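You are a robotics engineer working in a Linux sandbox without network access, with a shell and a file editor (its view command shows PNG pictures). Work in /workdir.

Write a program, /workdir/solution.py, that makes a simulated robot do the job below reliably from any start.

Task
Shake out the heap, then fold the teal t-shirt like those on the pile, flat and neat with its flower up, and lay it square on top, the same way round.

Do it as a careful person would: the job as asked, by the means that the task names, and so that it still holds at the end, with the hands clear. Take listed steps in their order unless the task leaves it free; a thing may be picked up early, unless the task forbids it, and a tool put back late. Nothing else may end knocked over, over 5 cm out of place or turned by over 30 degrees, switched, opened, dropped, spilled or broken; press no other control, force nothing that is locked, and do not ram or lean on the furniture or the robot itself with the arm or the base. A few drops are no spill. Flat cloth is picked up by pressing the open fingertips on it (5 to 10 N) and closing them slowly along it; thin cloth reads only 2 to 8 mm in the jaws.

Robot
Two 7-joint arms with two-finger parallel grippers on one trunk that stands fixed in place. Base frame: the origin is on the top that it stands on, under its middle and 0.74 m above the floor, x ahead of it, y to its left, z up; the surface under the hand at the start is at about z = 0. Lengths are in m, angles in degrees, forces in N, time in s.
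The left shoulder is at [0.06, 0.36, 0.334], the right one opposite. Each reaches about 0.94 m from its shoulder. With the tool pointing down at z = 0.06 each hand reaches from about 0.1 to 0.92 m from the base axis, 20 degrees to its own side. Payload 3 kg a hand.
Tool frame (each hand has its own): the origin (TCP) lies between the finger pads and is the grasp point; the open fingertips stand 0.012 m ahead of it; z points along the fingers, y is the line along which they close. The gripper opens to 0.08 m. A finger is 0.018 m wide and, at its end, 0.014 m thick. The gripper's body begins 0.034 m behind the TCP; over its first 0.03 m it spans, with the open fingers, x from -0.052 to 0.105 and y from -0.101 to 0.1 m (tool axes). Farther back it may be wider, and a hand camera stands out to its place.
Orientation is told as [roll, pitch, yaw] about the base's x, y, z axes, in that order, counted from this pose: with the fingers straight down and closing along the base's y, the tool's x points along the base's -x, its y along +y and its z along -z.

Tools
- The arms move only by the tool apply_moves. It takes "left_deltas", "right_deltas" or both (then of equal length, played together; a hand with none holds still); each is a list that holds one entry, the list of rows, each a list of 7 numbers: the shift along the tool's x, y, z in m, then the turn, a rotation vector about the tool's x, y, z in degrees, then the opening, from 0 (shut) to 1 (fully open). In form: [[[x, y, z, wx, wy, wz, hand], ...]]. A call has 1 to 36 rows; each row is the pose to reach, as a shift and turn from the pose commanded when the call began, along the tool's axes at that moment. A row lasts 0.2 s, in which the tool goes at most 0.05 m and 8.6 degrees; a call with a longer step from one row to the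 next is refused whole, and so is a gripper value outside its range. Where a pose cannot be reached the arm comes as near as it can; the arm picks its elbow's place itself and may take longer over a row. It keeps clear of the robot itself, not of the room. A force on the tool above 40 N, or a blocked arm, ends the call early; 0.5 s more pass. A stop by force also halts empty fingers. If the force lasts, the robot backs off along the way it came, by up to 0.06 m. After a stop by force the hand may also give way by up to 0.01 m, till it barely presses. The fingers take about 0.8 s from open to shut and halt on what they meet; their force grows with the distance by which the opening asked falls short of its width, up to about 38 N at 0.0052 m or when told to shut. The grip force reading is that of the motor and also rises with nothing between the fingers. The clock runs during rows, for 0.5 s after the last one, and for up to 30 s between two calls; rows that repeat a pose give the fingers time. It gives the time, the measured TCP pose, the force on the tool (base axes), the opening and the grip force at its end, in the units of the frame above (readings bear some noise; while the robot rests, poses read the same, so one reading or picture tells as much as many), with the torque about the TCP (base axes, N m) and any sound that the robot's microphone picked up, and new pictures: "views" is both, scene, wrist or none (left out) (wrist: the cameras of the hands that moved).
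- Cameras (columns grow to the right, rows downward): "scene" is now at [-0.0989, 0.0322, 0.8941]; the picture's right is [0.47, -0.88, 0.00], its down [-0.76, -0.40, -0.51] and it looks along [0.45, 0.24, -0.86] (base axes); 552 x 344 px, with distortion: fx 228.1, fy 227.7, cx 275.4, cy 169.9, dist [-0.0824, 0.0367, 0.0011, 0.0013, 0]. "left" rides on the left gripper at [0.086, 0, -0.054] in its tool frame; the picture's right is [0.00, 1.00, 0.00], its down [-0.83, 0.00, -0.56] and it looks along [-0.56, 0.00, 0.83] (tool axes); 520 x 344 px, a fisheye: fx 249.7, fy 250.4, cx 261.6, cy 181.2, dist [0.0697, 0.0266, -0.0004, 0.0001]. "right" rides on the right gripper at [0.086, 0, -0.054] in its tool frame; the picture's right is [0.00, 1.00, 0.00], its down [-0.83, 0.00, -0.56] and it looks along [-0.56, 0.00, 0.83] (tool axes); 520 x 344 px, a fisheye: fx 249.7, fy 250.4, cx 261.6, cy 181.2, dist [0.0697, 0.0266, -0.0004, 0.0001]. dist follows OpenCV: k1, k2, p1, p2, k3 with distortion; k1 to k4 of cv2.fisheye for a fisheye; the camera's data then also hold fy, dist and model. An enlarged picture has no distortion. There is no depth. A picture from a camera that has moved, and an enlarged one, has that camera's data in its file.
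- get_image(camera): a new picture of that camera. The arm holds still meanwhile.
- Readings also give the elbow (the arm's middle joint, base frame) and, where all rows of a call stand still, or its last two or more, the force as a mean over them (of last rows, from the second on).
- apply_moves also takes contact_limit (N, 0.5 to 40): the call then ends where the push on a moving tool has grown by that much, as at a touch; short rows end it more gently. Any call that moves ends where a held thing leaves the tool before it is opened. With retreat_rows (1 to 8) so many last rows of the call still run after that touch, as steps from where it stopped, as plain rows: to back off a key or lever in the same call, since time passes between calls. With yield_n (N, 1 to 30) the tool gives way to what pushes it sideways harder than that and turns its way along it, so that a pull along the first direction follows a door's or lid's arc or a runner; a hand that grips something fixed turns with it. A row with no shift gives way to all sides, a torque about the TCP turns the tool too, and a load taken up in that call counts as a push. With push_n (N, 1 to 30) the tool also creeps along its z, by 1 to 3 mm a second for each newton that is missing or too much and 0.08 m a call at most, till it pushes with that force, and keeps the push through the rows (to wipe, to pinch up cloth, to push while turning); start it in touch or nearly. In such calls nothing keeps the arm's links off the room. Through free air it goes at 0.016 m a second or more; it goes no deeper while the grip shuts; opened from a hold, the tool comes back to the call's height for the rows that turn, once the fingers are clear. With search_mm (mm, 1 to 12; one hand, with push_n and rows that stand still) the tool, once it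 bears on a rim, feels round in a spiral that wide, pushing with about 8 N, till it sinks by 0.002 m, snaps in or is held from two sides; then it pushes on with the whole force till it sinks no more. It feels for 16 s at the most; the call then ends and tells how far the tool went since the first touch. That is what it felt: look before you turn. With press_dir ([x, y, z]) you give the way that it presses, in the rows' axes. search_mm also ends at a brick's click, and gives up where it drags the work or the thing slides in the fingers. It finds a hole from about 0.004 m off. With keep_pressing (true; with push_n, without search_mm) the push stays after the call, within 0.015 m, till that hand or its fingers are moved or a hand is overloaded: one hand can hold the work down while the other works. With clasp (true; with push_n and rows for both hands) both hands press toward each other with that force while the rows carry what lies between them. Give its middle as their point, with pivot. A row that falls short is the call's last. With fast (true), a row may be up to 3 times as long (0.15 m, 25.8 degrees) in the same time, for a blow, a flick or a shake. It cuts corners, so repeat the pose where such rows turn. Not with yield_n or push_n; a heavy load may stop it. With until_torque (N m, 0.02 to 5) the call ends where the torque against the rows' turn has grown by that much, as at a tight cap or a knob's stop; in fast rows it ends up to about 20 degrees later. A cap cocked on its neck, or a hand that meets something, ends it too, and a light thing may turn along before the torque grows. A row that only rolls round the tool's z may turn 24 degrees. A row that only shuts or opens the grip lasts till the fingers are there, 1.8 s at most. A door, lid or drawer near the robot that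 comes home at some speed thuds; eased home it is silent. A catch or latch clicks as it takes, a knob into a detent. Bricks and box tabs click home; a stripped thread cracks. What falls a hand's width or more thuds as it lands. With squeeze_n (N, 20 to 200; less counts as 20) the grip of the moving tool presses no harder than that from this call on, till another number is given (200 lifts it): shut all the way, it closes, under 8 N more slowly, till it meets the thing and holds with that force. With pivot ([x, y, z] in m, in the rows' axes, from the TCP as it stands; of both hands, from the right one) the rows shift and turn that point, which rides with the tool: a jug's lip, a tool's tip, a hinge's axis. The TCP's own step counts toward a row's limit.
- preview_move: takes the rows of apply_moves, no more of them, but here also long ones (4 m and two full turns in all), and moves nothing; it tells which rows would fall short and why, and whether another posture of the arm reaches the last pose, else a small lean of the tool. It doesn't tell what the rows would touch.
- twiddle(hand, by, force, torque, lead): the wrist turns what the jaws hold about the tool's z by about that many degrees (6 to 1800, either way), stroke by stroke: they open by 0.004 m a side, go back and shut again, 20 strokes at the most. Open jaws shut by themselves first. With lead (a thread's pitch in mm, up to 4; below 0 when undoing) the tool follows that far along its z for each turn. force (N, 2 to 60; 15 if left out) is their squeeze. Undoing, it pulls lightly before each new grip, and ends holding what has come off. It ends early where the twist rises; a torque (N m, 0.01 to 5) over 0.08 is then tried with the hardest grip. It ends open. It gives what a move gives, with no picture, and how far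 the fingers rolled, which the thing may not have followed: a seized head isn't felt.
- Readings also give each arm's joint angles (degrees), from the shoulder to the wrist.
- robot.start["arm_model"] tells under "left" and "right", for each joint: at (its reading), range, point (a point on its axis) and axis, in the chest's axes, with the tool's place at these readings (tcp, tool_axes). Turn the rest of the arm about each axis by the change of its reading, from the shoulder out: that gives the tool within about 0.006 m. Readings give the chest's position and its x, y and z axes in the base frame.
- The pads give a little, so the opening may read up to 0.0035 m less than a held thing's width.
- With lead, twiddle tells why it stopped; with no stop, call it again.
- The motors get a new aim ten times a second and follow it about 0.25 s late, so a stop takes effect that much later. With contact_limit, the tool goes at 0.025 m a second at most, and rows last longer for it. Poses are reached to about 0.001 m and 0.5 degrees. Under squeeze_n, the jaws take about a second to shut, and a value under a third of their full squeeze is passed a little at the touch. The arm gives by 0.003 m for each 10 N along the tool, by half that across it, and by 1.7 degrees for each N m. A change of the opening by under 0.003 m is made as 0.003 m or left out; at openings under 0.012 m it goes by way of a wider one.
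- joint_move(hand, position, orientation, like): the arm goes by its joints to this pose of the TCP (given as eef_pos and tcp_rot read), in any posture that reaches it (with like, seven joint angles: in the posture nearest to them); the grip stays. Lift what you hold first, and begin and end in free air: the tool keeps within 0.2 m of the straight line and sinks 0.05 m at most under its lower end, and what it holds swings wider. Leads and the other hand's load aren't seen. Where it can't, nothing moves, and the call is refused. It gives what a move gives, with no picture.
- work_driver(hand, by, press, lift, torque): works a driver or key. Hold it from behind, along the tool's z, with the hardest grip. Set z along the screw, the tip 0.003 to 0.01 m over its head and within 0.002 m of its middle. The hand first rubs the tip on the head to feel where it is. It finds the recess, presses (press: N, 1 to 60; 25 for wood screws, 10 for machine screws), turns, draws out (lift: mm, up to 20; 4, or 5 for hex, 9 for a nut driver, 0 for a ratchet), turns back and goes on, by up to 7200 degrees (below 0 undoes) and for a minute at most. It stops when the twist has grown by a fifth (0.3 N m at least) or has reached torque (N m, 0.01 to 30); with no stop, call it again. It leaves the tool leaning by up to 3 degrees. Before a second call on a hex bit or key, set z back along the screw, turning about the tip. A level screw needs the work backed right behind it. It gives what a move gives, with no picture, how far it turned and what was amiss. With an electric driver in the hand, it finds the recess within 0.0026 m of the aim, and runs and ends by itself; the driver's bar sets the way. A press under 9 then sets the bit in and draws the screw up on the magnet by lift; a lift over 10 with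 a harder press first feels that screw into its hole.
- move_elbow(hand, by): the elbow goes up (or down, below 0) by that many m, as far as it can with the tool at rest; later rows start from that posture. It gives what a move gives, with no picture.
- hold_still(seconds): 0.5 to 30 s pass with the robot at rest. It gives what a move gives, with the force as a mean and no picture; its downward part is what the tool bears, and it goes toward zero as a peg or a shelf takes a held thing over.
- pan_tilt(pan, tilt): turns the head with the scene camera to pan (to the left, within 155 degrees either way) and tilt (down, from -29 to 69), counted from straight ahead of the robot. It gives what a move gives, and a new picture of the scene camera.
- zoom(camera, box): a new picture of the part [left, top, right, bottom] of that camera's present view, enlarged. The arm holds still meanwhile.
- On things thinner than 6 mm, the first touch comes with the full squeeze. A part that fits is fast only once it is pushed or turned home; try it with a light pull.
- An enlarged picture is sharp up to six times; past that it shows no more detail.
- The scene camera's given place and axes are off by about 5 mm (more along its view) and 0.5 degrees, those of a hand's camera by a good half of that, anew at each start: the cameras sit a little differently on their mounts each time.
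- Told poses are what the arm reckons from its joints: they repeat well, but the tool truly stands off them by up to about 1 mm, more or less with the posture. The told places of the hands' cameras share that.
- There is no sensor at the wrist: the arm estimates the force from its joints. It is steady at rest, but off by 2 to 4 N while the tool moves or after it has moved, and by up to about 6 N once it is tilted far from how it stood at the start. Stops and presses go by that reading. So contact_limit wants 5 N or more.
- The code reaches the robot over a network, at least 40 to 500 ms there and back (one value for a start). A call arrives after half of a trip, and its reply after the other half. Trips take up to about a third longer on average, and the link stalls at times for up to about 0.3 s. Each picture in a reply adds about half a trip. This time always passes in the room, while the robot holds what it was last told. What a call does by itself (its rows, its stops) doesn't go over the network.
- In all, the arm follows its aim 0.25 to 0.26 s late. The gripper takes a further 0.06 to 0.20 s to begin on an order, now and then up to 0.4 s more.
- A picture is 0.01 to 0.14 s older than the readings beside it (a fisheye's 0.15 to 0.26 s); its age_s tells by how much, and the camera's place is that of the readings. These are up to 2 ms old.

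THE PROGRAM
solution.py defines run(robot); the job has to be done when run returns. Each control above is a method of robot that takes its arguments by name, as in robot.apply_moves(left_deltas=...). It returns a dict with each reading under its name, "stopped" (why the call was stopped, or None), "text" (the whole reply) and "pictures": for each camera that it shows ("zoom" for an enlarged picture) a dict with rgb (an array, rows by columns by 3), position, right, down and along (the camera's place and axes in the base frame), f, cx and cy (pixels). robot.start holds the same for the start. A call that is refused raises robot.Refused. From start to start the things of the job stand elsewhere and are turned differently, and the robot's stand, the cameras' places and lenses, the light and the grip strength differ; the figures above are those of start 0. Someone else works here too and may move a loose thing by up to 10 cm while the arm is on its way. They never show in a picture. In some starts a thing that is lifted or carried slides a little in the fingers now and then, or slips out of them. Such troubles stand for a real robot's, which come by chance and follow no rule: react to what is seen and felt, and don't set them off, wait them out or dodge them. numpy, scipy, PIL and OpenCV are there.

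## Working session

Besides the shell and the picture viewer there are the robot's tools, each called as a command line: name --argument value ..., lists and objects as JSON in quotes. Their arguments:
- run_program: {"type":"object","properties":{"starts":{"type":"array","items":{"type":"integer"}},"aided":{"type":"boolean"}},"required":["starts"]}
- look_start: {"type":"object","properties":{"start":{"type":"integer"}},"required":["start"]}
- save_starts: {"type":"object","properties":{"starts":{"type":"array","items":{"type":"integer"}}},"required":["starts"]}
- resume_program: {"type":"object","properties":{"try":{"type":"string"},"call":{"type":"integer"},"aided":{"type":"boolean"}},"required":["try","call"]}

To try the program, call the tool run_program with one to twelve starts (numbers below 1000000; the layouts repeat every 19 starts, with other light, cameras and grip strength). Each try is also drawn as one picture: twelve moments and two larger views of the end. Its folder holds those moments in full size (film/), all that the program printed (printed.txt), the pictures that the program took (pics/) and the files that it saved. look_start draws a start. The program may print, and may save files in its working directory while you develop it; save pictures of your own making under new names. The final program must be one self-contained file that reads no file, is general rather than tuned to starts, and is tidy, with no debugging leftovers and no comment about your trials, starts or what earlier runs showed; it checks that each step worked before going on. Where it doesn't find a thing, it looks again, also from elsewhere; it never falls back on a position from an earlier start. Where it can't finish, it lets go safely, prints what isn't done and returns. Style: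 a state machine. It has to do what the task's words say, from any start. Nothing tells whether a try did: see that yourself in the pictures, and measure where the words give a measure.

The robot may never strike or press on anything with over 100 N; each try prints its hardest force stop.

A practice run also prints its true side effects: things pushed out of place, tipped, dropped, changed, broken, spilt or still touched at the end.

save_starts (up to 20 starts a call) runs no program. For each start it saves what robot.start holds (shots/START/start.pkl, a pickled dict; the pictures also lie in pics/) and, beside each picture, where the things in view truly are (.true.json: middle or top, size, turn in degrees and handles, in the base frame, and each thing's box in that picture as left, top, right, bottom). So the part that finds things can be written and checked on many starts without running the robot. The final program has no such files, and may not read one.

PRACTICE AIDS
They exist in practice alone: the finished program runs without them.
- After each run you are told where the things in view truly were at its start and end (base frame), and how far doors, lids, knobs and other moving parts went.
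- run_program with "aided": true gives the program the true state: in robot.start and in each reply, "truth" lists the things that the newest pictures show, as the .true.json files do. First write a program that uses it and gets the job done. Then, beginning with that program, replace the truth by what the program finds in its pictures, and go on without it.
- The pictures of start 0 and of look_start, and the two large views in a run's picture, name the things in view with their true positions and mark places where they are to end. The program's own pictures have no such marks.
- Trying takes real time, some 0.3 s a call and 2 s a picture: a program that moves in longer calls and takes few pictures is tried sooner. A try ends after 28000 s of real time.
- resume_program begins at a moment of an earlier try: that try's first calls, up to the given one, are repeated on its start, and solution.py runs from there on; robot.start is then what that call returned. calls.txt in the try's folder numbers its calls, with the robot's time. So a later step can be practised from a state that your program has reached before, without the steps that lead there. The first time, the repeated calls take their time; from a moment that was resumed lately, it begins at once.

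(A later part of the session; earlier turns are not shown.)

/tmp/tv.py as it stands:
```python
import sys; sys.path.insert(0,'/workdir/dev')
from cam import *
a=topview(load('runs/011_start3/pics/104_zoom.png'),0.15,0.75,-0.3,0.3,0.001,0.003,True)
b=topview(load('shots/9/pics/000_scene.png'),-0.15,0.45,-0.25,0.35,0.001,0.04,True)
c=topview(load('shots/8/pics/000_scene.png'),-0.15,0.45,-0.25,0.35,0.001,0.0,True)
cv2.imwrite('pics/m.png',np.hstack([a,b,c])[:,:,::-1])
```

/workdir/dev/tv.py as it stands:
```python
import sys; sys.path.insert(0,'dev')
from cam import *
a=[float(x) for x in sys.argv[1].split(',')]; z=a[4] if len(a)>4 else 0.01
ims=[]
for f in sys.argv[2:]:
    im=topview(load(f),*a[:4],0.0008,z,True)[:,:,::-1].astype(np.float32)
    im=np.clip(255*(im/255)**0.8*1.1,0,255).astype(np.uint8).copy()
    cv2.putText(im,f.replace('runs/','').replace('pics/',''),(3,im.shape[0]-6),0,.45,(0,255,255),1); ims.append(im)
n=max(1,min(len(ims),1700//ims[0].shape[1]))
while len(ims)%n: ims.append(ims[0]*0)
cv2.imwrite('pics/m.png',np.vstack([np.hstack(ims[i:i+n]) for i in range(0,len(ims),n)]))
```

```bash
cd /workdir; cut -c1-260 runs/022_start8/log.txt; ls runs/022_start8/pics | grep png; python3 dev/tv.py 0.12,0.66,-0.27,0.27 $(ls runs/022_start8/pics/*_[lr]*.png)
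```

```text
STATE spread_by_hem after call 0 wall 2
#1 apply n=9 t=132.4 w=5 | l 0.370 -0.059 0.436 F 0.1 0.7 0.8 w 0.0799 q 24 6 36 95 -15 100 -29
#2 TRUE {"corners":[[0.228,0.197,0.013],[0.236,-0.187,0.014],[0.595,-0.133,0.002],[0.597,0.162,0.002]],"top_z":0.024,"own_corners":[[0.597,0.162,0.002],[0.595,-0.133,0.002],[0.254,-0.165,0.001],[0.272,0.165,0.001]],"lies_open":0.91,"neck":[0.174,0.015,0.002]}
#3 apply n=9 t=135.9 w=9 | l 0.420 0.339 0.359 F 1.2 1.3 -0.2 w 0.0799 q -5 -35 7 148 4 68 -1
   pinch {'left': [[0.563, 0.128, 0.014], 0.0, [0.342, 0.0, -0.94]], 'right': [[0.563, -0.107, 0.014], 0.0, [0.342, 0.0, -0.94]]}
#4 apply n=6 t=138.4 w=12 | l 0.538 0.127 0.079 F 0.0 1.1 -0.6 w 0.0400 q 18 23 2 134 -64 8 82 | r 0.542 -0.108 0.080 F -0.5 -0.3 0.0 w 0.0400 q 18 24 5 132 -64 11 84
#5 apply n=3 t=139.7 w=16 | l 0.560 0.128 0.021 F 0.6 -0.2 -0.8 w 0.0400 q 23 34 -5 126 -73 4 92 | r 0.564 -0.109 0.022 F -0.2 -0.4 -0.3 w 0.0400 q 22 35 -1 124 -72 7 92
#6 apply n=12 t=153.4 w=96 | l 0.562 0.125 0.017 F 1.3 -1.4 5.5 w 0.0038 q 24 35 -5 125 -73 4 92 | r 0.567 -0.107 0.017 F -1.0 0.2 10.7 w 0.0038 q 22 36 -2 123 -73 6 93
#7 apply n=14 t=156.8 w=112 | l 0.354 0.118 0.536 F 0.7 -1.4 0.1 w 0.0035 q 29 -31 7 118 4 92 36 | r 0.355 -0.117 0.535 F -0.6 0.7 -0.2 w 0.0038 q 27 -30 9 118 5 92 34
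#8 apply n=8 t=159.1 w=122 | l 0.355 0.117 0.536 F 1.7 0.0 -0.6 w 0.0035 q 29 -30 7 118 4 92 36 | r 0.355 -0.117 0.536 F -0.8 0.8 -0.5 w 0.0038 q 26 -30 10 118 5 92 34
#9 TRUE {"corners":[[0.307,0.172,0.224],[0.32,-0.181,0.227],[0.342,-0.18,0.231],[0.367,0.148,0.25]],"top_z":0.545,"own_corners":[[0.382,0.129,0.498],[0.379,-0.129,0.513],[0.34,-0.146,0.227],[0.357,0.149,0.222]],"lies_open":0.17,"neck":[0.316,-0.001,0.163]}
#10 TRUE {"corners":[[0.308,0.172,0.224],[0.309,-0.17,0.232],[0.341,-0.178,0.231],[0.368,0.148,0.251]],"top_z":0.545,"own_corners":[[0.382,0.129,0.498],[0.379,-0.129,0.513],[0.337,-0.143,0.227],[0.358,0.148,0.222]],"lies_open":0.17,"neck":[0.316,-0.001,0.163]}
   flower_shows False
STATE lay_face_down after call 10 wall 128
#11 apply n=10 t=163.6 w=142 | l 0.150 0.118 0.454 F 2.1 -1.7 -0.1 w 0.0035 q 38 -59 15 146 21 94 47 | r 0.151 -0.118 0.453 F 0.1 -0.3 0.2 w 0.0038 q 36 -59 16 146 22 95 45
#12 apply n=18 t=168.7 w=179 | l 0.569 0.120 0.030 F 0.4 0.1 0.0 w 0.0035 q 46 35 -18 122 131 18 -93 | r 0.570 -0.119 0.029 F -0.3 0.9 -0.8 w 0.0041 q 43 35 -14 121 132 17 -95
#13 apply n=7 t=170.7 w=194 | l 0.569 0.135 0.025 F 0.1 -4.0 6.0 w 0.0289 q 46 36 -19 123 132 21 -95 | r 0.570 -0.133 0.025 F -1.6 8.3 5.7 w 0.0284 q 43 35 -15 122 132 19 -96
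   let_go {'left': [[0.57, 0.135, 0.026], -5.956, [0.441, -0.392, -0.808]], 'right': [[0.57, -0.135, 0.026], 5.956, [0.441, 0.392, -0.808]]}
#14 apply n=3 t=172.0 w=202 | l 0.538 0.165 0.079 F 0.7 0.7 -0.1 w 0.0297 q 46 23 -20 133 127 18 -94 | r 0.539 -0.164 0.078 F 1.0 0.7 -2.7 w 0.0294 q 42 23 -16 133 127 17 -95
#15 apply n=8 t=174.7 w=205 | l 0.420 0.342 0.357 F 1.3 -0.2 0.3 w 0.0799 q -2 -35 4 148 3 67 1 | r 0.421 -0.360 0.358 F -0.1 -1.3 -0.3 w 0.0799 q -9 -35 8 148 4 67 -4
STATE check_flat after call 15 wall 205
#16 apply n=9 t=177.2 w=208 | l 0.369 -0.058 0.433 F 0.7 -0.4 0.9 w 0.0799 q 27 6 33 96 -14 99 -29
#17 TRUE {"corners":[[0.244,0.189,0.009],[0.256,-0.178,0.001],[0.608,-0.124,0.002],[0.603,0.136,0.023]],"top_z":0.032,"own_corners":[[0.606,0.131,0.002],[0.608,-0.124,0.002],[0.267,-0.131,0.001],[0.288,0.158,0.001]],"lies_open":0.86,"neck":[0.186,0.009,0.003]}
#18 apply n=9 t=180.8 w=212 | l 0.420 0.341 0.357 F 2.6 0.6 -1.3 w 0.0799 q -1 -35 4 148 2 67 1
   as_body Frame([0.606, 0.002] -179deg 0.425x0.298) flower 0.0 area 0.126
STATE fold_side after call 18 wall 212
PRINT fold_side: there is no room to fold the side
#19 TRUE {"corners":[[0.244,0.189,0.009],[0.256,-0.178,0.001],[0.608,-0.124,0.002],[0.603,0.136,0.023]],"top_z":0.032,"own_corners":[[0.606,0.131,0.002],[0.608,-0.124,0.002],[0.267,-0.131,0.001],[0.288,0.158,0.001]],"lies_open":0.86,"neck":[0.186,0.009,0.003]}
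PRINT The shirt lies folded on the pile.
088_left.png
097_scene.png
098_zoom.png
106_left.png
109_scene.png
```

View /workdir/pics/m.png

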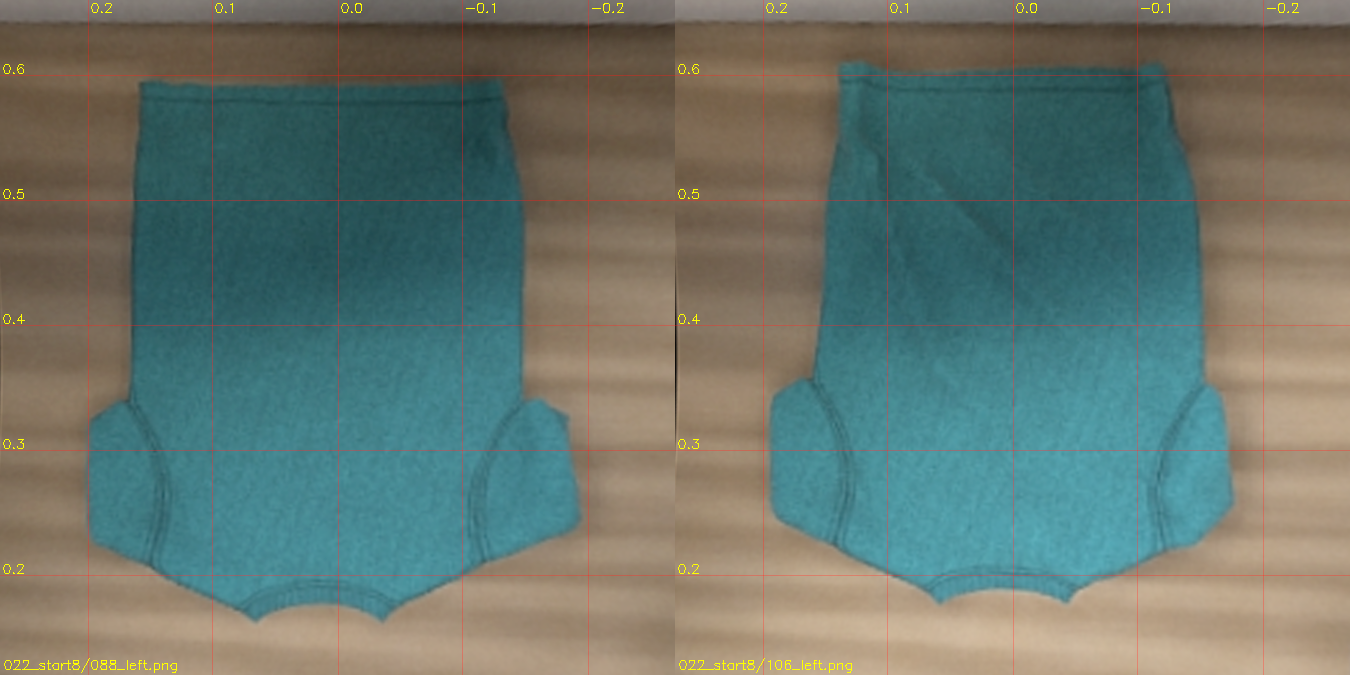

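```bash
cd /workdir; ls; wc -l src/*.py; cat dev/build.py; cat dev/s8.py; cat dev/stop.py; cat dev/model.py
```

```text
dev
log.txt
pics
runs
shots
solution.py
src
src_v1
src_v2
start0
tools_summ.py
  439 src/p1.py
  327 src/p2.py
  754 src/p3.py
 1520 total
import sys,re
s=open('src/p1.py').read()+open('src/p2.py').read()+open('src/p3.py').read()
if len(sys.argv)>1:
    body=s[s.index('# ------------------------------------------------------------ states'):]
    states=[n for n in re.findall(r'    def (\w+)\(self\):',body) if n not in ('find_shirt','hem_from_head','give_up','goal')]
    s+='\n_STATES=%r\n'%states+open('dev/hook2.py').read()
    for f in sys.argv[1:]:
        if f!='-': s+=open(f).read()
open('solution.py','w').write(s)
compile(s,'solution.py','exec')
_init = Job.__init__
def _init2(self, robot):
    robot.start.setdefault('arm_model', _MODEL)
    _init(self, robot)
Job.__init__ = _init2
def _setup(self):
    r = self.room
    r.far, r.left, r.pile, r.pile_top = 0.645, 0.84, Frame(np.array([0.072, 0.563]), heading(4), 0.217, 0.180), 0.042
    self.middle = 0.0
    self.shirt = Frame(np.array([0.57, 0.0]), -AHEAD[:2])
    return self.spread_by_hem
Job.survey = _setup
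def _stop(self):
    self.rig.picture('scene')
    return None
Job.recover = _stop
_let = Job.let_go
def _let2(self, hands, *a, **k):
    log('   let_go', {h: (self.rig.place(h), yaw_of(self.rig.axes(h)), self.rig.axes(h)[:, 2]) for h in hands})
    return _let(self, hands, *a, **k)
Job.let_go = _let2
_pinch = Job.pinch
def _pinch2(self, ways, *a, **k):
    log('   pinch', {h: (w[1][0], yaw_of(w[1][1]), w[1][1][:, 2]) for h, w in ways.items()})
    return _pinch(self, ways, *a, **k)
Job.pinch = _pinch2

_MODEL={'left': {'at': [-14.09, -29.87, -1.03, 146.25, -0.49, 63.62, -14.73], 'range': [[-164.0, 164.0], [-99.0, 99.0], [-164.0, 164.0], [6.0, 174.0], [-164.0, 164.0], [-33.0, 179.0], [-209.0, 119.0]], 'point': [[0.06, 0.36, 0.0], [0.06, 0.36, 0.0], [-0.0926, 0.3217, 0.2741], [-0.0236, 0.3405, 0.3151], [0.3443, 0.4382, 0.2184], [0.3443, 0.4382, 0.2184], [0.4294, 0.4605, 0.1114]], 'axis': [[0.0, 0.0, -1.0], [-0.2435, 0.9699, 0.0], [0.483, 0.1213, -0.8672], [-0.2586, 0.9659, -0.009], [-0.8664, -0.2279, 0.4444], [-0.255, 0.967, -0.0013], [-0.0003, 0.0013, 1.0]], 'slides': [False, False, False, False, False, False, False], 'tcp': [0.4295, 0.4603, 0.0114], 'tool_axes': [[-1.0, -0.0007, -0.0003], [-0.0007, 1.0, -0.0013], [0.0003, -0.0013, -1.0]]}, 'right': {'at': [34.8, 6.98, 4.65, 103.92, -0.61, 69.09, 39.56], 'range': [[-164.0, 164.0], [-99.0, 99.0], [-164.0, 164.0], [6.0, 174.0], [-164.0, 164.0], [-33.0, 179.0], [-209.0, 119.0]], 'point': [[0.06, -0.36, 0.0], [0.06, -0.36, 0.0], [0.0915, -0.3381, 0.3137], [0.1547, -0.286, 0.3037], [0.4543, -0.0391, 0.244], [0.4543, -0.0391, 0.244], [0.5221, 0.0171, 0.137]], 'axis': [[0.0, 0.0, 1.0], [-0.5707, 0.8212, 0.0], [0.0998, 0.0693, 0.9926], [-0.6349, 0.7725, 0.0099], [0.7196, 0.596, -0.3563], [-0.6379, 0.7701, -0.0001], [0.0005, 0.0003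, -1.0]], 'slides': [False, False, False, False, False, False, False], 'tcp': [0.5221, 0.0171, 0.037], 'tool_axes': [[-1.0, -0.0013, -0.0005], [-0.0013, 1.0, 0.0003], [0.0005, 0.0003, -1.0]]}}
```

```bash
cd /workdir; cat src/p1.py
```

```text
"""Shakes out a heaped t-shirt, folds it like those on the pile and lays it on top of them.

The heap is lifted and passed from hand to hand by its lowest tip until it hangs by two corners.
It is then spread by those, by its sleeves and by its hem, so that it lies flat and face down with
its collar toward the robot. Both sides are folded in, the collar end is folded over the hem, and
the packet is drawn onto the pile by a corner. Lengths are in m, angles in degrees.
"""

import itertools
import math
from dataclasses import dataclass

import cv2
import numpy as np
from scipy.spatial.distance import cdist
from scipy.spatial.transform import Rotation

HANDS = ("left", "right")
SIDE = {"left": 1.0, "right": -1.0}
OTHER = {"left": "right", "right": "left"}
AHEAD, ACROSS, UP = np.eye(3)
TOOL_DOWN = np.diag([-1.0, 1.0, -1.0])
JAW = 0.08
FINGERTIP = 0.012
HAND_CAMERA = np.array([0.086, 0.0, -0.054])


class Trouble(Exception):
    """A step did not work out."""


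# ---------------------------------------------------------------- geometry

def unit(v):
    v = np.asarray(v, float)
    return v / (np.linalg.norm(v) + 1e-12)


def heading(deg):
    return np.array([math.cos(math.radians(deg)), math.sin(math.radians(deg))])


def angle_of(v):
    return math.degrees(math.atan2(v[1], v[0]))


def wrap(deg):
    return (deg + 180.0) % 360.0 - 180.0


def left_of(v):
    return np.array([-v[1], v[0]])


def at(xy, z):
    return np.array([xy[0], xy[1], z], float)


def turn(axis, deg):
    return Rotation.from_rotvec(unit(axis) * math.radians(deg)).as_matrix()


def turned(v, deg):
    return v * math.cos(math.radians(deg)) + left_of(v) * math.sin(math.radians(deg))


def blend(a, b, share):
    return a @ Rotation.from_rotvec(share * Rotation.from_matrix(a.T @ b).as_rotvec()).as_matrix()


def down(yaw=0.0, tilt=0.0):
    """Fingers down, closing across the heading yaw; a tilt points them toward the camera's side."""
    return turn(UP, yaw) @ TOOL_DOWN @ turn(ACROSS, tilt)


def leaning(yaw, lean):
    """Fingers down, the wrist leaning over by the level vector lean."""
    return turn(at(left_of(lean), 0.0), np.linalg.norm(lean)) @ down(yaw)


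def level(azimuth, rise):
    """Fingers about level and side by side, the camera on top."""
    z = at(heading(azimuth) * math.cos(math.radians(rise)), math.sin(math.radians(rise)))
    y = unit(np.cross(z, UP))
    return np.column_stack([np.cross(y, z), y, z])


def yaw_of(axes):
    return wrap(angle_of(axes[:, 1]) - 90.0)


def tip_height(axes, opening=0.0):
    """How high the grasp point stands when the fingertips touch."""
    return -FINGERTIP * axes[2, 2] + 0.009 * abs(axes[2, 0]) + (0.01 + opening / 2) * abs(axes[2, 1])


@dataclass
class Frame:
    """A place and a direction on the table, with a length along it and a width across."""

    origin: np.ndarray
    along: np.ndarray
    length: float = 0.0
    width: float = 0.0

    def point(self, u, v=0.0):
        return self.origin + u * self.along + v * left_of(self.along)

    def middle(self):
        return self.point(self.length / 2)

    def moved(self, pivot, to, spin):
        """The rectangle once its point pivot has gone to a place and it has turned about that."""
        return Frame(to + turned(self.origin - pivot, spin), turned(self.along, spin), self.length, self.width)

    def local(self, points):
        d = np.asarray(points)[..., :2] - self.origin
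        return d @ self.along, d @ left_of(self.along)

    def corners(self, margin=0.0):
        half = self.width / 2 + margin
        ends = -margin, self.length + margin
        return np.array([self.point(ends[i], s * half) for i, s in ((0, 1), (0, -1), (1, -1), (1, 1))])

    def outside(self, points):
        """How far the points lie outside the rectangle."""
        u, v = self.local(points)
        return np.hypot(np.maximum(np.abs(u - self.length / 2) - self.length / 2, 0),
                        np.maximum(np.abs(v) - self.width / 2, 0))


# ---------------------------------------------------------------- cameras

def project(pic, points):
    d = np.asarray(points, float) - pic["position"]
    x, y, z = d @ pic["right"], d @ pic["down"], d @ pic["along"]
    k = pic.get("dist")
    if pic.get("model") == "fisheye":
        r = np.hypot(x, y) + 1e-12
        a = np.arctan2(r, z)
        a2 = np.minimum(a * a, 3.0)
        s = a * (1 + a2 * (k[0] + a2 * (k[1] + a2 * (k[2] + a2 * k[3])))) / r
        u, v = x * s, y * s
    else:
        z = np.maximum(z, 1e-3)
        u, v = x / z, y / z
        if k is not None:
            r2 = np.minimum(u * u + v * v, 2.5)
            s = 1 + r2 * (k[0] + r2 * (k[1] + r2 * k[4]))
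            u, v = (u * s + 2 * k[2] * u * v + k[3] * (r2 + 2 * u * u),
                    v * s + k[2] * (r2 + 2 * v * v) + 2 * k[3] * u * v)
    return np.stack([pic["f"] * u + pic["cx"], pic.get("fy", pic["f"]) * v + pic["cy"]], -1)


def rays(pic, pixels):
    pixels = np.asarray(pixels, float).reshape(-1, 1, 2)
    lens = np.array([[pic["f"], 0, pic["cx"]], [0, pic.get("fy", pic["f"]), pic["cy"]], [0, 0, 1.0]])
    k = None if pic.get("dist") is None else np.asarray(pic["dist"], float)
    undo = cv2.fisheye.undistortPoints if pic.get("model") == "fisheye" else cv2.undistortPoints
    n = undo(pixels, lens, k).reshape(-1, 2)
    d = n[:, :1] * pic["right"] + n[:, 1:] * pic["down"] + pic["along"]
    return d / np.linalg.norm(d, axis=1, keepdims=True)


def on_plane(pic, pixels, point, normal=UP):
    d = rays(pic, pixels)
    return pic["position"] + d * (((point - pic["position"]) @ normal) / (d @ normal))[:, None]


def crossing(origins, directions):
    """The point nearest to some rays, and by how much the worst of them misses it."""
    across = [np.eye(3) - np.outer(d, d) for d in directions]
    p = np.linalg.solve(sum(across) + 1e-9 * np.eye(3), sum(a @ o for a, o in zip(across, origins)))
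    return p, max(np.linalg.norm(a @ (p - o)) for a, o in zip(across, origins))


def sample(image, pixels):
    u, v = np.rint(pixels[..., 0]).astype(int), np.rint(pixels[..., 1]).astype(int)
    inside = (u >= 0) & (v >= 0) & (u < image.shape[1]) & (v < image.shape[0])
    return np.where(inside, image[v.clip(0, image.shape[0] - 1), u.clip(0, image.shape[1] - 1)], 0)


def disc(radius):
    return cv2.getStructuringElement(cv2.MORPH_ELLIPSE, (2 * radius + 1,) * 2)


def teal(rgb):
    r, g, b = cv2.split(cv2.GaussianBlur(rgb.astype(np.float32), (0, 0), 0.8))
    cyan = np.minimum(g, b)
    mask = (r < 0.72 * g - 2) & (r < 0.78 * b - 2) & (b < 1.5 * g) & (g < 1.5 * b)
    mask |= (cyan > 240) & (r < cyan - 30)
    return cv2.morphologyEx(mask.astype(np.uint8), cv2.MORPH_OPEN, np.ones((2, 2), np.uint8))


def outlines(mask):
    mask = cv2.morphologyEx(mask, cv2.MORPH_CLOSE, disc(2))
    found, _ = cv2.findContours(mask, cv2.RETR_EXTERNAL, cv2.CHAIN_APPROX_NONE)
    return sorted((c[:, 0] for c in found), key=lambda c: -cv2.contourArea(c))


def filled(outline, shape):
    return cv2.fillPoly(np.zeros(shape[:2], np.uint8), [outline], 1)


def printed(pic, outline):
    """The pixels inside an outline that are much redder than the cloth: the flower."""
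    inside = cv2.erode(filled(outline, pic["rgb"].shape), disc(3)) > 0
    red, green = (pic["rgb"][..., i].astype(np.float32) for i in (0, 1))
    if not inside.any():
        return np.zeros((0, 2))
    bright = red > max(1.7 * np.median(red[inside]), 0.6 * np.median(green[inside]))
    return np.argwhere(inside & bright & (red > 0.75 * green))[:, ::-1].astype(float)


# ---------------------------------------------------------------- the table and what lies on it

def table_edges(views):
    """The far and the left edge of the top, each None if unseen: the lines where its warm colour ends."""
    xs, ys = np.arange(0.2, 1.2, 0.005), np.arange(-0.35, 1.2, 0.005)
    grid = np.stack(np.meshgrid(xs, ys, [0.0], indexing="ij"), -1)[:, :, 0]
    middle = np.ix_(xs < 0.55, ys < 0.3)
    drops = np.zeros((2, len(xs), len(ys)))
    for pic in views:
        colour = np.log(cv2.GaussianBlur(pic["rgb"].astype(np.float32), (0, 0), 0.8) + 4)
        pixels = project(pic, grid)
        seen = sample(np.ones(colour.shape[:2]), pixels) > 0
        warmth = sample(colour[..., 0] + colour[..., 1] - 2 * colour[..., 2], pixels)
        if seen[middle].mean() < 0.3:
            continue
        wood = np.median(warmth[middle][seen[middle]])
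        for axis in (0, 1):
            before, after = (np.mean([np.roll(warmth, s * k, axis) for k in (1, 2, 3, 4)], 0) for s in (1, -1))
            valid = np.roll(seen, 4, axis) & np.roll(seen, -4, axis) & (before > wood - 0.25)
            drops[axis] = np.maximum(drops[axis], np.clip(before - after - 0.1, 0, 0.2) * valid)

    def strongest(drop, places):
        score = np.convolve(drop, [1, 2, 3, 2, 1], "same") * (places > 0.45) * (places < 1.15)
        return float(places[np.argmax(score)]) if score.max() > 0.18 else None

    far = strongest(drops[0][:, ys < 0.35].mean(1), xs)
    return far, far and strongest(drops[1][xs < far].mean(0), ys)


class Patch:
    """A piece of teal cloth that lies at about the height z, as one picture shows it."""

    def __init__(self, pic, outline, z):
        self.pic, self.outline, self.z = pic, outline, z
        self.edge = on_plane(pic, outline, z * UP)[:, :2]
        moments = cv2.moments(self.edge.astype(np.float32))
        self.area = moments["m00"]
        self.centre = np.array([moments["m10"], moments["m01"]]) / max(self.area, 1e-9)
        self.mask = filled(outline, pic["rgb"].shape)
        self.whole = bool((outline > 1).all() and (outline < np.array(self.mask.shape[::-1]) - 2).all())
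        self.flower_pixels = printed(pic, outline)
        self.flower_area = self.area * len(self.flower_pixels) / self.mask.sum()

    def flower(self):
        """The middle of the flower, if all of it shows."""
        if self.flower_area < 0.0008:
            return None
        return on_plane(self.pic, self.flower_pixels, self.z * UP)[:, :2].mean(0)

    def flowers(self):
        """The middle of each flower that shows whole, and the heading of one of its five petals."""
        points = on_plane(self.pic, self.flower_pixels, self.z * UP)[:, :2] if len(self.flower_pixels) else []
        found, share = [], self.flower_area / max(len(points), 1)
        while len(points) * share > 0.0006:
            middle = points[np.argmax((cdist(points[::5], points) < 0.045).sum(1)) * 5]
            for _ in range(4):
                near = np.linalg.norm(points - middle, axis=1) < 0.055
                middle = points[near].mean(0)
            offsets = (points[near] - middle) @ [1, 1j]
            petals = np.sum(np.abs(offsets) ** 3 * np.exp(5j * np.angle(offsets))) / np.sum(np.abs(offsets) ** 3)
            spin = np.angle(petals, deg=True) / 5
            sizes = np.bincount(np.rint((np.angle(offsets, deg=True) - spin) / 72).astype(int) % 5, minlength=5)
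            if near.sum() * share > 0.0006 and abs(petals) > 0.15 and sizes.min() > 0.55 * sizes.max():
                found.append((middle, spin))
            points = points[~near]
        return found

    def covers(self, points):
        points = np.asarray(points)
        return sample(self.mask, project(self.pic, np.insert(points, 2, self.z, axis=-1))) > 0

    def inward(self, point, reach=0.05):
        """The direction from a point of the edge into the cloth."""
        grid = np.mgrid[-1:1.01:0.1, -1:1.01:0.1].reshape(2, -1).T * reach
        grid = grid[np.hypot(*grid.T) <= reach]
        inside = grid[self.covers(point + grid)]
        return unit(inside.mean(0) if len(inside) else self.centre - point)

    def thickest(self):
        """The point that lies farthest from the edge."""
        depth = cv2.distanceTransform(self.mask, cv2.DIST_L2, 3)
        return on_plane(self.pic, np.unravel_index(np.argmax(depth), depth.shape)[::-1], self.z * UP)[0, :2]

    def box(self, toward):
        """The smallest rectangle round the cloth, along the side nearest to the direction toward."""
        angle = cv2.minAreaRect(self.edge.astype(np.float32))[2]
        along = max((heading(angle + k) for k in (0, 90, 180, 270)), key=lambda d: d @ toward)
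        u, v = self.edge @ along, self.edge @ left_of(along)
        return Frame(u.min() * along + (v.min() + v.max()) / 2 * left_of(along), along, np.ptp(u), np.ptp(v))

    def sides(self, frame, u):
        """Where the cloth ends on the right and on the left at u along the frame."""
        us, vs = frame.local(self.edge)
        near = vs[np.abs(us - u) < 0.005]
        return (near.min(), near.max()) if len(near) else (0.0, 0.0)

    def end(self, frame, v):
        """Where the cloth begins along the frame at v across it."""
        us, vs = frame.local(self.edge)
        near = us[np.abs(vs - v) < 0.005]
        return near.min() if len(near) else np.nan

    def seam(self, frame):
        """How plainly a dark seam runs along the edge where the frame begins."""
        vs, us = np.arange(-0.1, 0.101, 0.02), np.arange(0.002, 0.027, 0.002)
        ends = np.polyfit(vs, [self.end(frame, v) for v in vs], 4)
        vs = np.arange(-0.1, 0.1, 0.004)
        points = frame.point((np.polyval(ends, vs)[:, None] + us)[..., None], vs[:, None, None])
        pixels = project(self.pic, np.insert(points, 2, self.z, axis=-1)).astype(np.float32)
        green = cv2.remap(self.pic["rgb"][..., 1].astype(np.float32), pixels[..., 0], pixels[..., 1], cv2.INTER_LINEAR)
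        cuts = np.log(green + 4).reshape(5, -1, len(us)).mean(1)
        return np.median((np.minimum(cuts[:, :-4], cuts[:, 4:]) - cuts[:, 2:-2]).max(1))


def patches(pic, z, bounds, skip=None):
    """The pieces of teal cloth within the bounds, the largest first; skip is a rectangle to leave out."""
    mask = teal(pic["rgb"])
    where = np.argwhere(mask)
    if len(where):
        place = on_plane(pic, where[:, ::-1], z * UP)
        wrong = (bounds.outside(place) > 0) | ((place - pic["position"]) @ pic["along"] < 0)
        if skip is not None:
            wrong |= skip.outside(place) < 0.02
        mask[tuple(where[wrong].T)] = 0
    found = [Patch(pic, c, z) for c in outlines(mask)[:5] if cv2.contourArea(c) > 20]
    return sorted((p for p in found if p.area > 0.001), key=lambda p: -p.area)


def as_folded(patch):
    """The frame of a folded shirt from its fold to its collar, if the patch is one with its flower up."""
    flower = patch.flower()
    if flower is None or not patch.whole:
        return None
    box = patch.box(AHEAD[:2])
    box = patch.box(box.middle() - flower)
    square = patch.area > 0.84 * box.length * box.width
    sized = 0.17 < box.length < 0.28 and 0.13 < box.width < 0.24
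    return box if square and sized and abs(box.local(flower)[1]) < 0.025 else None


def as_body(patch, toward, reach):
    """The frame of a shirt from the middle of its hem, if it lies open for so far that way from the hem."""
    frame = Frame(patch.centre, unit(toward))
    steps = np.arange(0.05, reach, 0.01)
    slope = offset = 0.0
    for _ in range(4):
        frame = Frame(frame.point(0, offset), unit(frame.along + np.clip(slope, -0.3, 0.3) * left_of(frame.along)))
        hem = np.array([patch.end(frame, v) for v in np.arange(-0.1, 0.101, 0.02)])
        if np.isnan(hem).any():
            return None
        frame.origin = frame.point(np.median(hem))
        sides = np.array([patch.sides(frame, u) for u in steps])
        slope, offset = np.polyfit(steps, sides.mean(1), 1)
    widths = sides[:, 1] - sides[:, 0]
    frame.width, frame.length = np.median(widths), frame.local(patch.edge)[0].max()
    straight = np.abs(hem - np.polyval(np.polyfit(range(len(hem)), hem, 1), range(len(hem)))).max() < 0.015
    even = 0.25 < widths.min() and widths.max() < 0.36 and np.ptp(widths) < 0.06
    return frame if straight and even and np.ptp(hem) < 0.06 else None


def open_hem(patch):
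    """The frame of a shirt from its hem, whichever way that lies, if it lies open."""
    frames = [frame for way in range(0, 360, 30) if (frame := as_body(patch, heading(way), 0.16))]
    frame = max(frames, key=patch.seam, default=None)
    return frame if frame and patch.seam(frame) > 0.018 else None


# ---------------------------------------------------------------- hanging cloth

def hanging_outline(pic, grip):
    """The outline of the teal patch that lies most along the plumb line under the grip."""
    plumb = project(pic, grip - np.linspace(0.03, 0.4, 38)[:, None] * UP)
    best, most = None, 0
    for c in outlines(teal(pic["rgb"]))[:4]:
        if cv2.contourArea(c) > 400:
            score = sample(cv2.dilate(filled(c, pic["rgb"].shape), disc(12)), plumb).sum()
            if score > most:
                best, most = c, score
    return best


def flower_shows(pic, grip):
    """Whether a shirt that hangs by its hem turns its flower to the camera."""
    outline = hanging_outline(pic, grip)
    pixels = [] if outline is None else printed(pic, outline)
    if len(pixels) == 0:
        return False
    off = on_plane(pic, pixels, grip, AHEAD) - (grip - 0.27 * UP)
    return ((np.abs(off[:, 1]) < 0.07) & (np.abs(off[:, 2]) < 0.12)).sum() > 0.01 * cv2.contourArea(outline)


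def low_tips(pic, outline, grip):
    """Rays to the downward tips of a hanging outline, the lowest first."""
    z = on_plane(pic, outline, grip, unit((grip - pic["position"]) * [1, 1, 0]))[:, 2]
    around = np.min([np.roll(z, k) for k in range(-18, 19)], axis=0)
    tips = [i for i in np.argsort(z) if z[i] <= around[i] and z[i] < z.min() + 0.06]
    return [rays(pic, outline[(np.abs(outline - outline[i]).max(1) < 12) & (z < z[i] + 0.002)].mean(0))[0]
            for i in tips[:4]]


def lowest_tip(scene, a, b, grip):
    """The middle of the cloth just over the lowest tip that hangs from the grip, from two hand views."""
    edges = [hanging_outline(p, grip) for p in (scene, a, b)]
    if any(e is None for e in edges):
        return None
    masks = [filled(e, p["rgb"].shape) for e, p in zip(edges, (scene, a, b))]
    loose = cv2.dilate(masks[0], disc(10))
    found = []
    for i, ray_a in enumerate(low_tips(a, edges[1], grip)):
        for j, ray_b in enumerate(low_tips(b, edges[2], grip)):
            p, gap = crossing([a["position"], b["position"]], [ray_a, ray_b])
            off = np.linalg.norm((p - grip)[:2])
            unseen = 1 - sample(loose, project(scene, p))
            if gap < 0.012 and off < 0.16:
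                found.append((p[2] + 4 * gap + 0.004 * (i + j) + max(0, off - 0.1) + 0.03 * unseen, p))
    if not found:
        return None
    tip = middle = min(found, key=lambda f: f[0])[1]
    grid = np.mgrid[-0.03:0.0301:0.002, -0.03:0.0301:0.002].reshape(2, -1).T
    grid = grid[np.hypot(*grid.T) < 0.03]
    for rise in (0.008, 0.015, 0.022):
        cut = np.column_stack([middle[:2] + grid * (0.4 + 25 * rise), np.full(len(grid), tip[2] + rise)])
        inside = (sample(masks[1], project(a, cut)) > 0) & (sample(masks[2], project(b, cut)) > 0)
        middle = cut[inside].mean(0) if inside.any() else at(middle, tip[2] + rise)
    return middle
```

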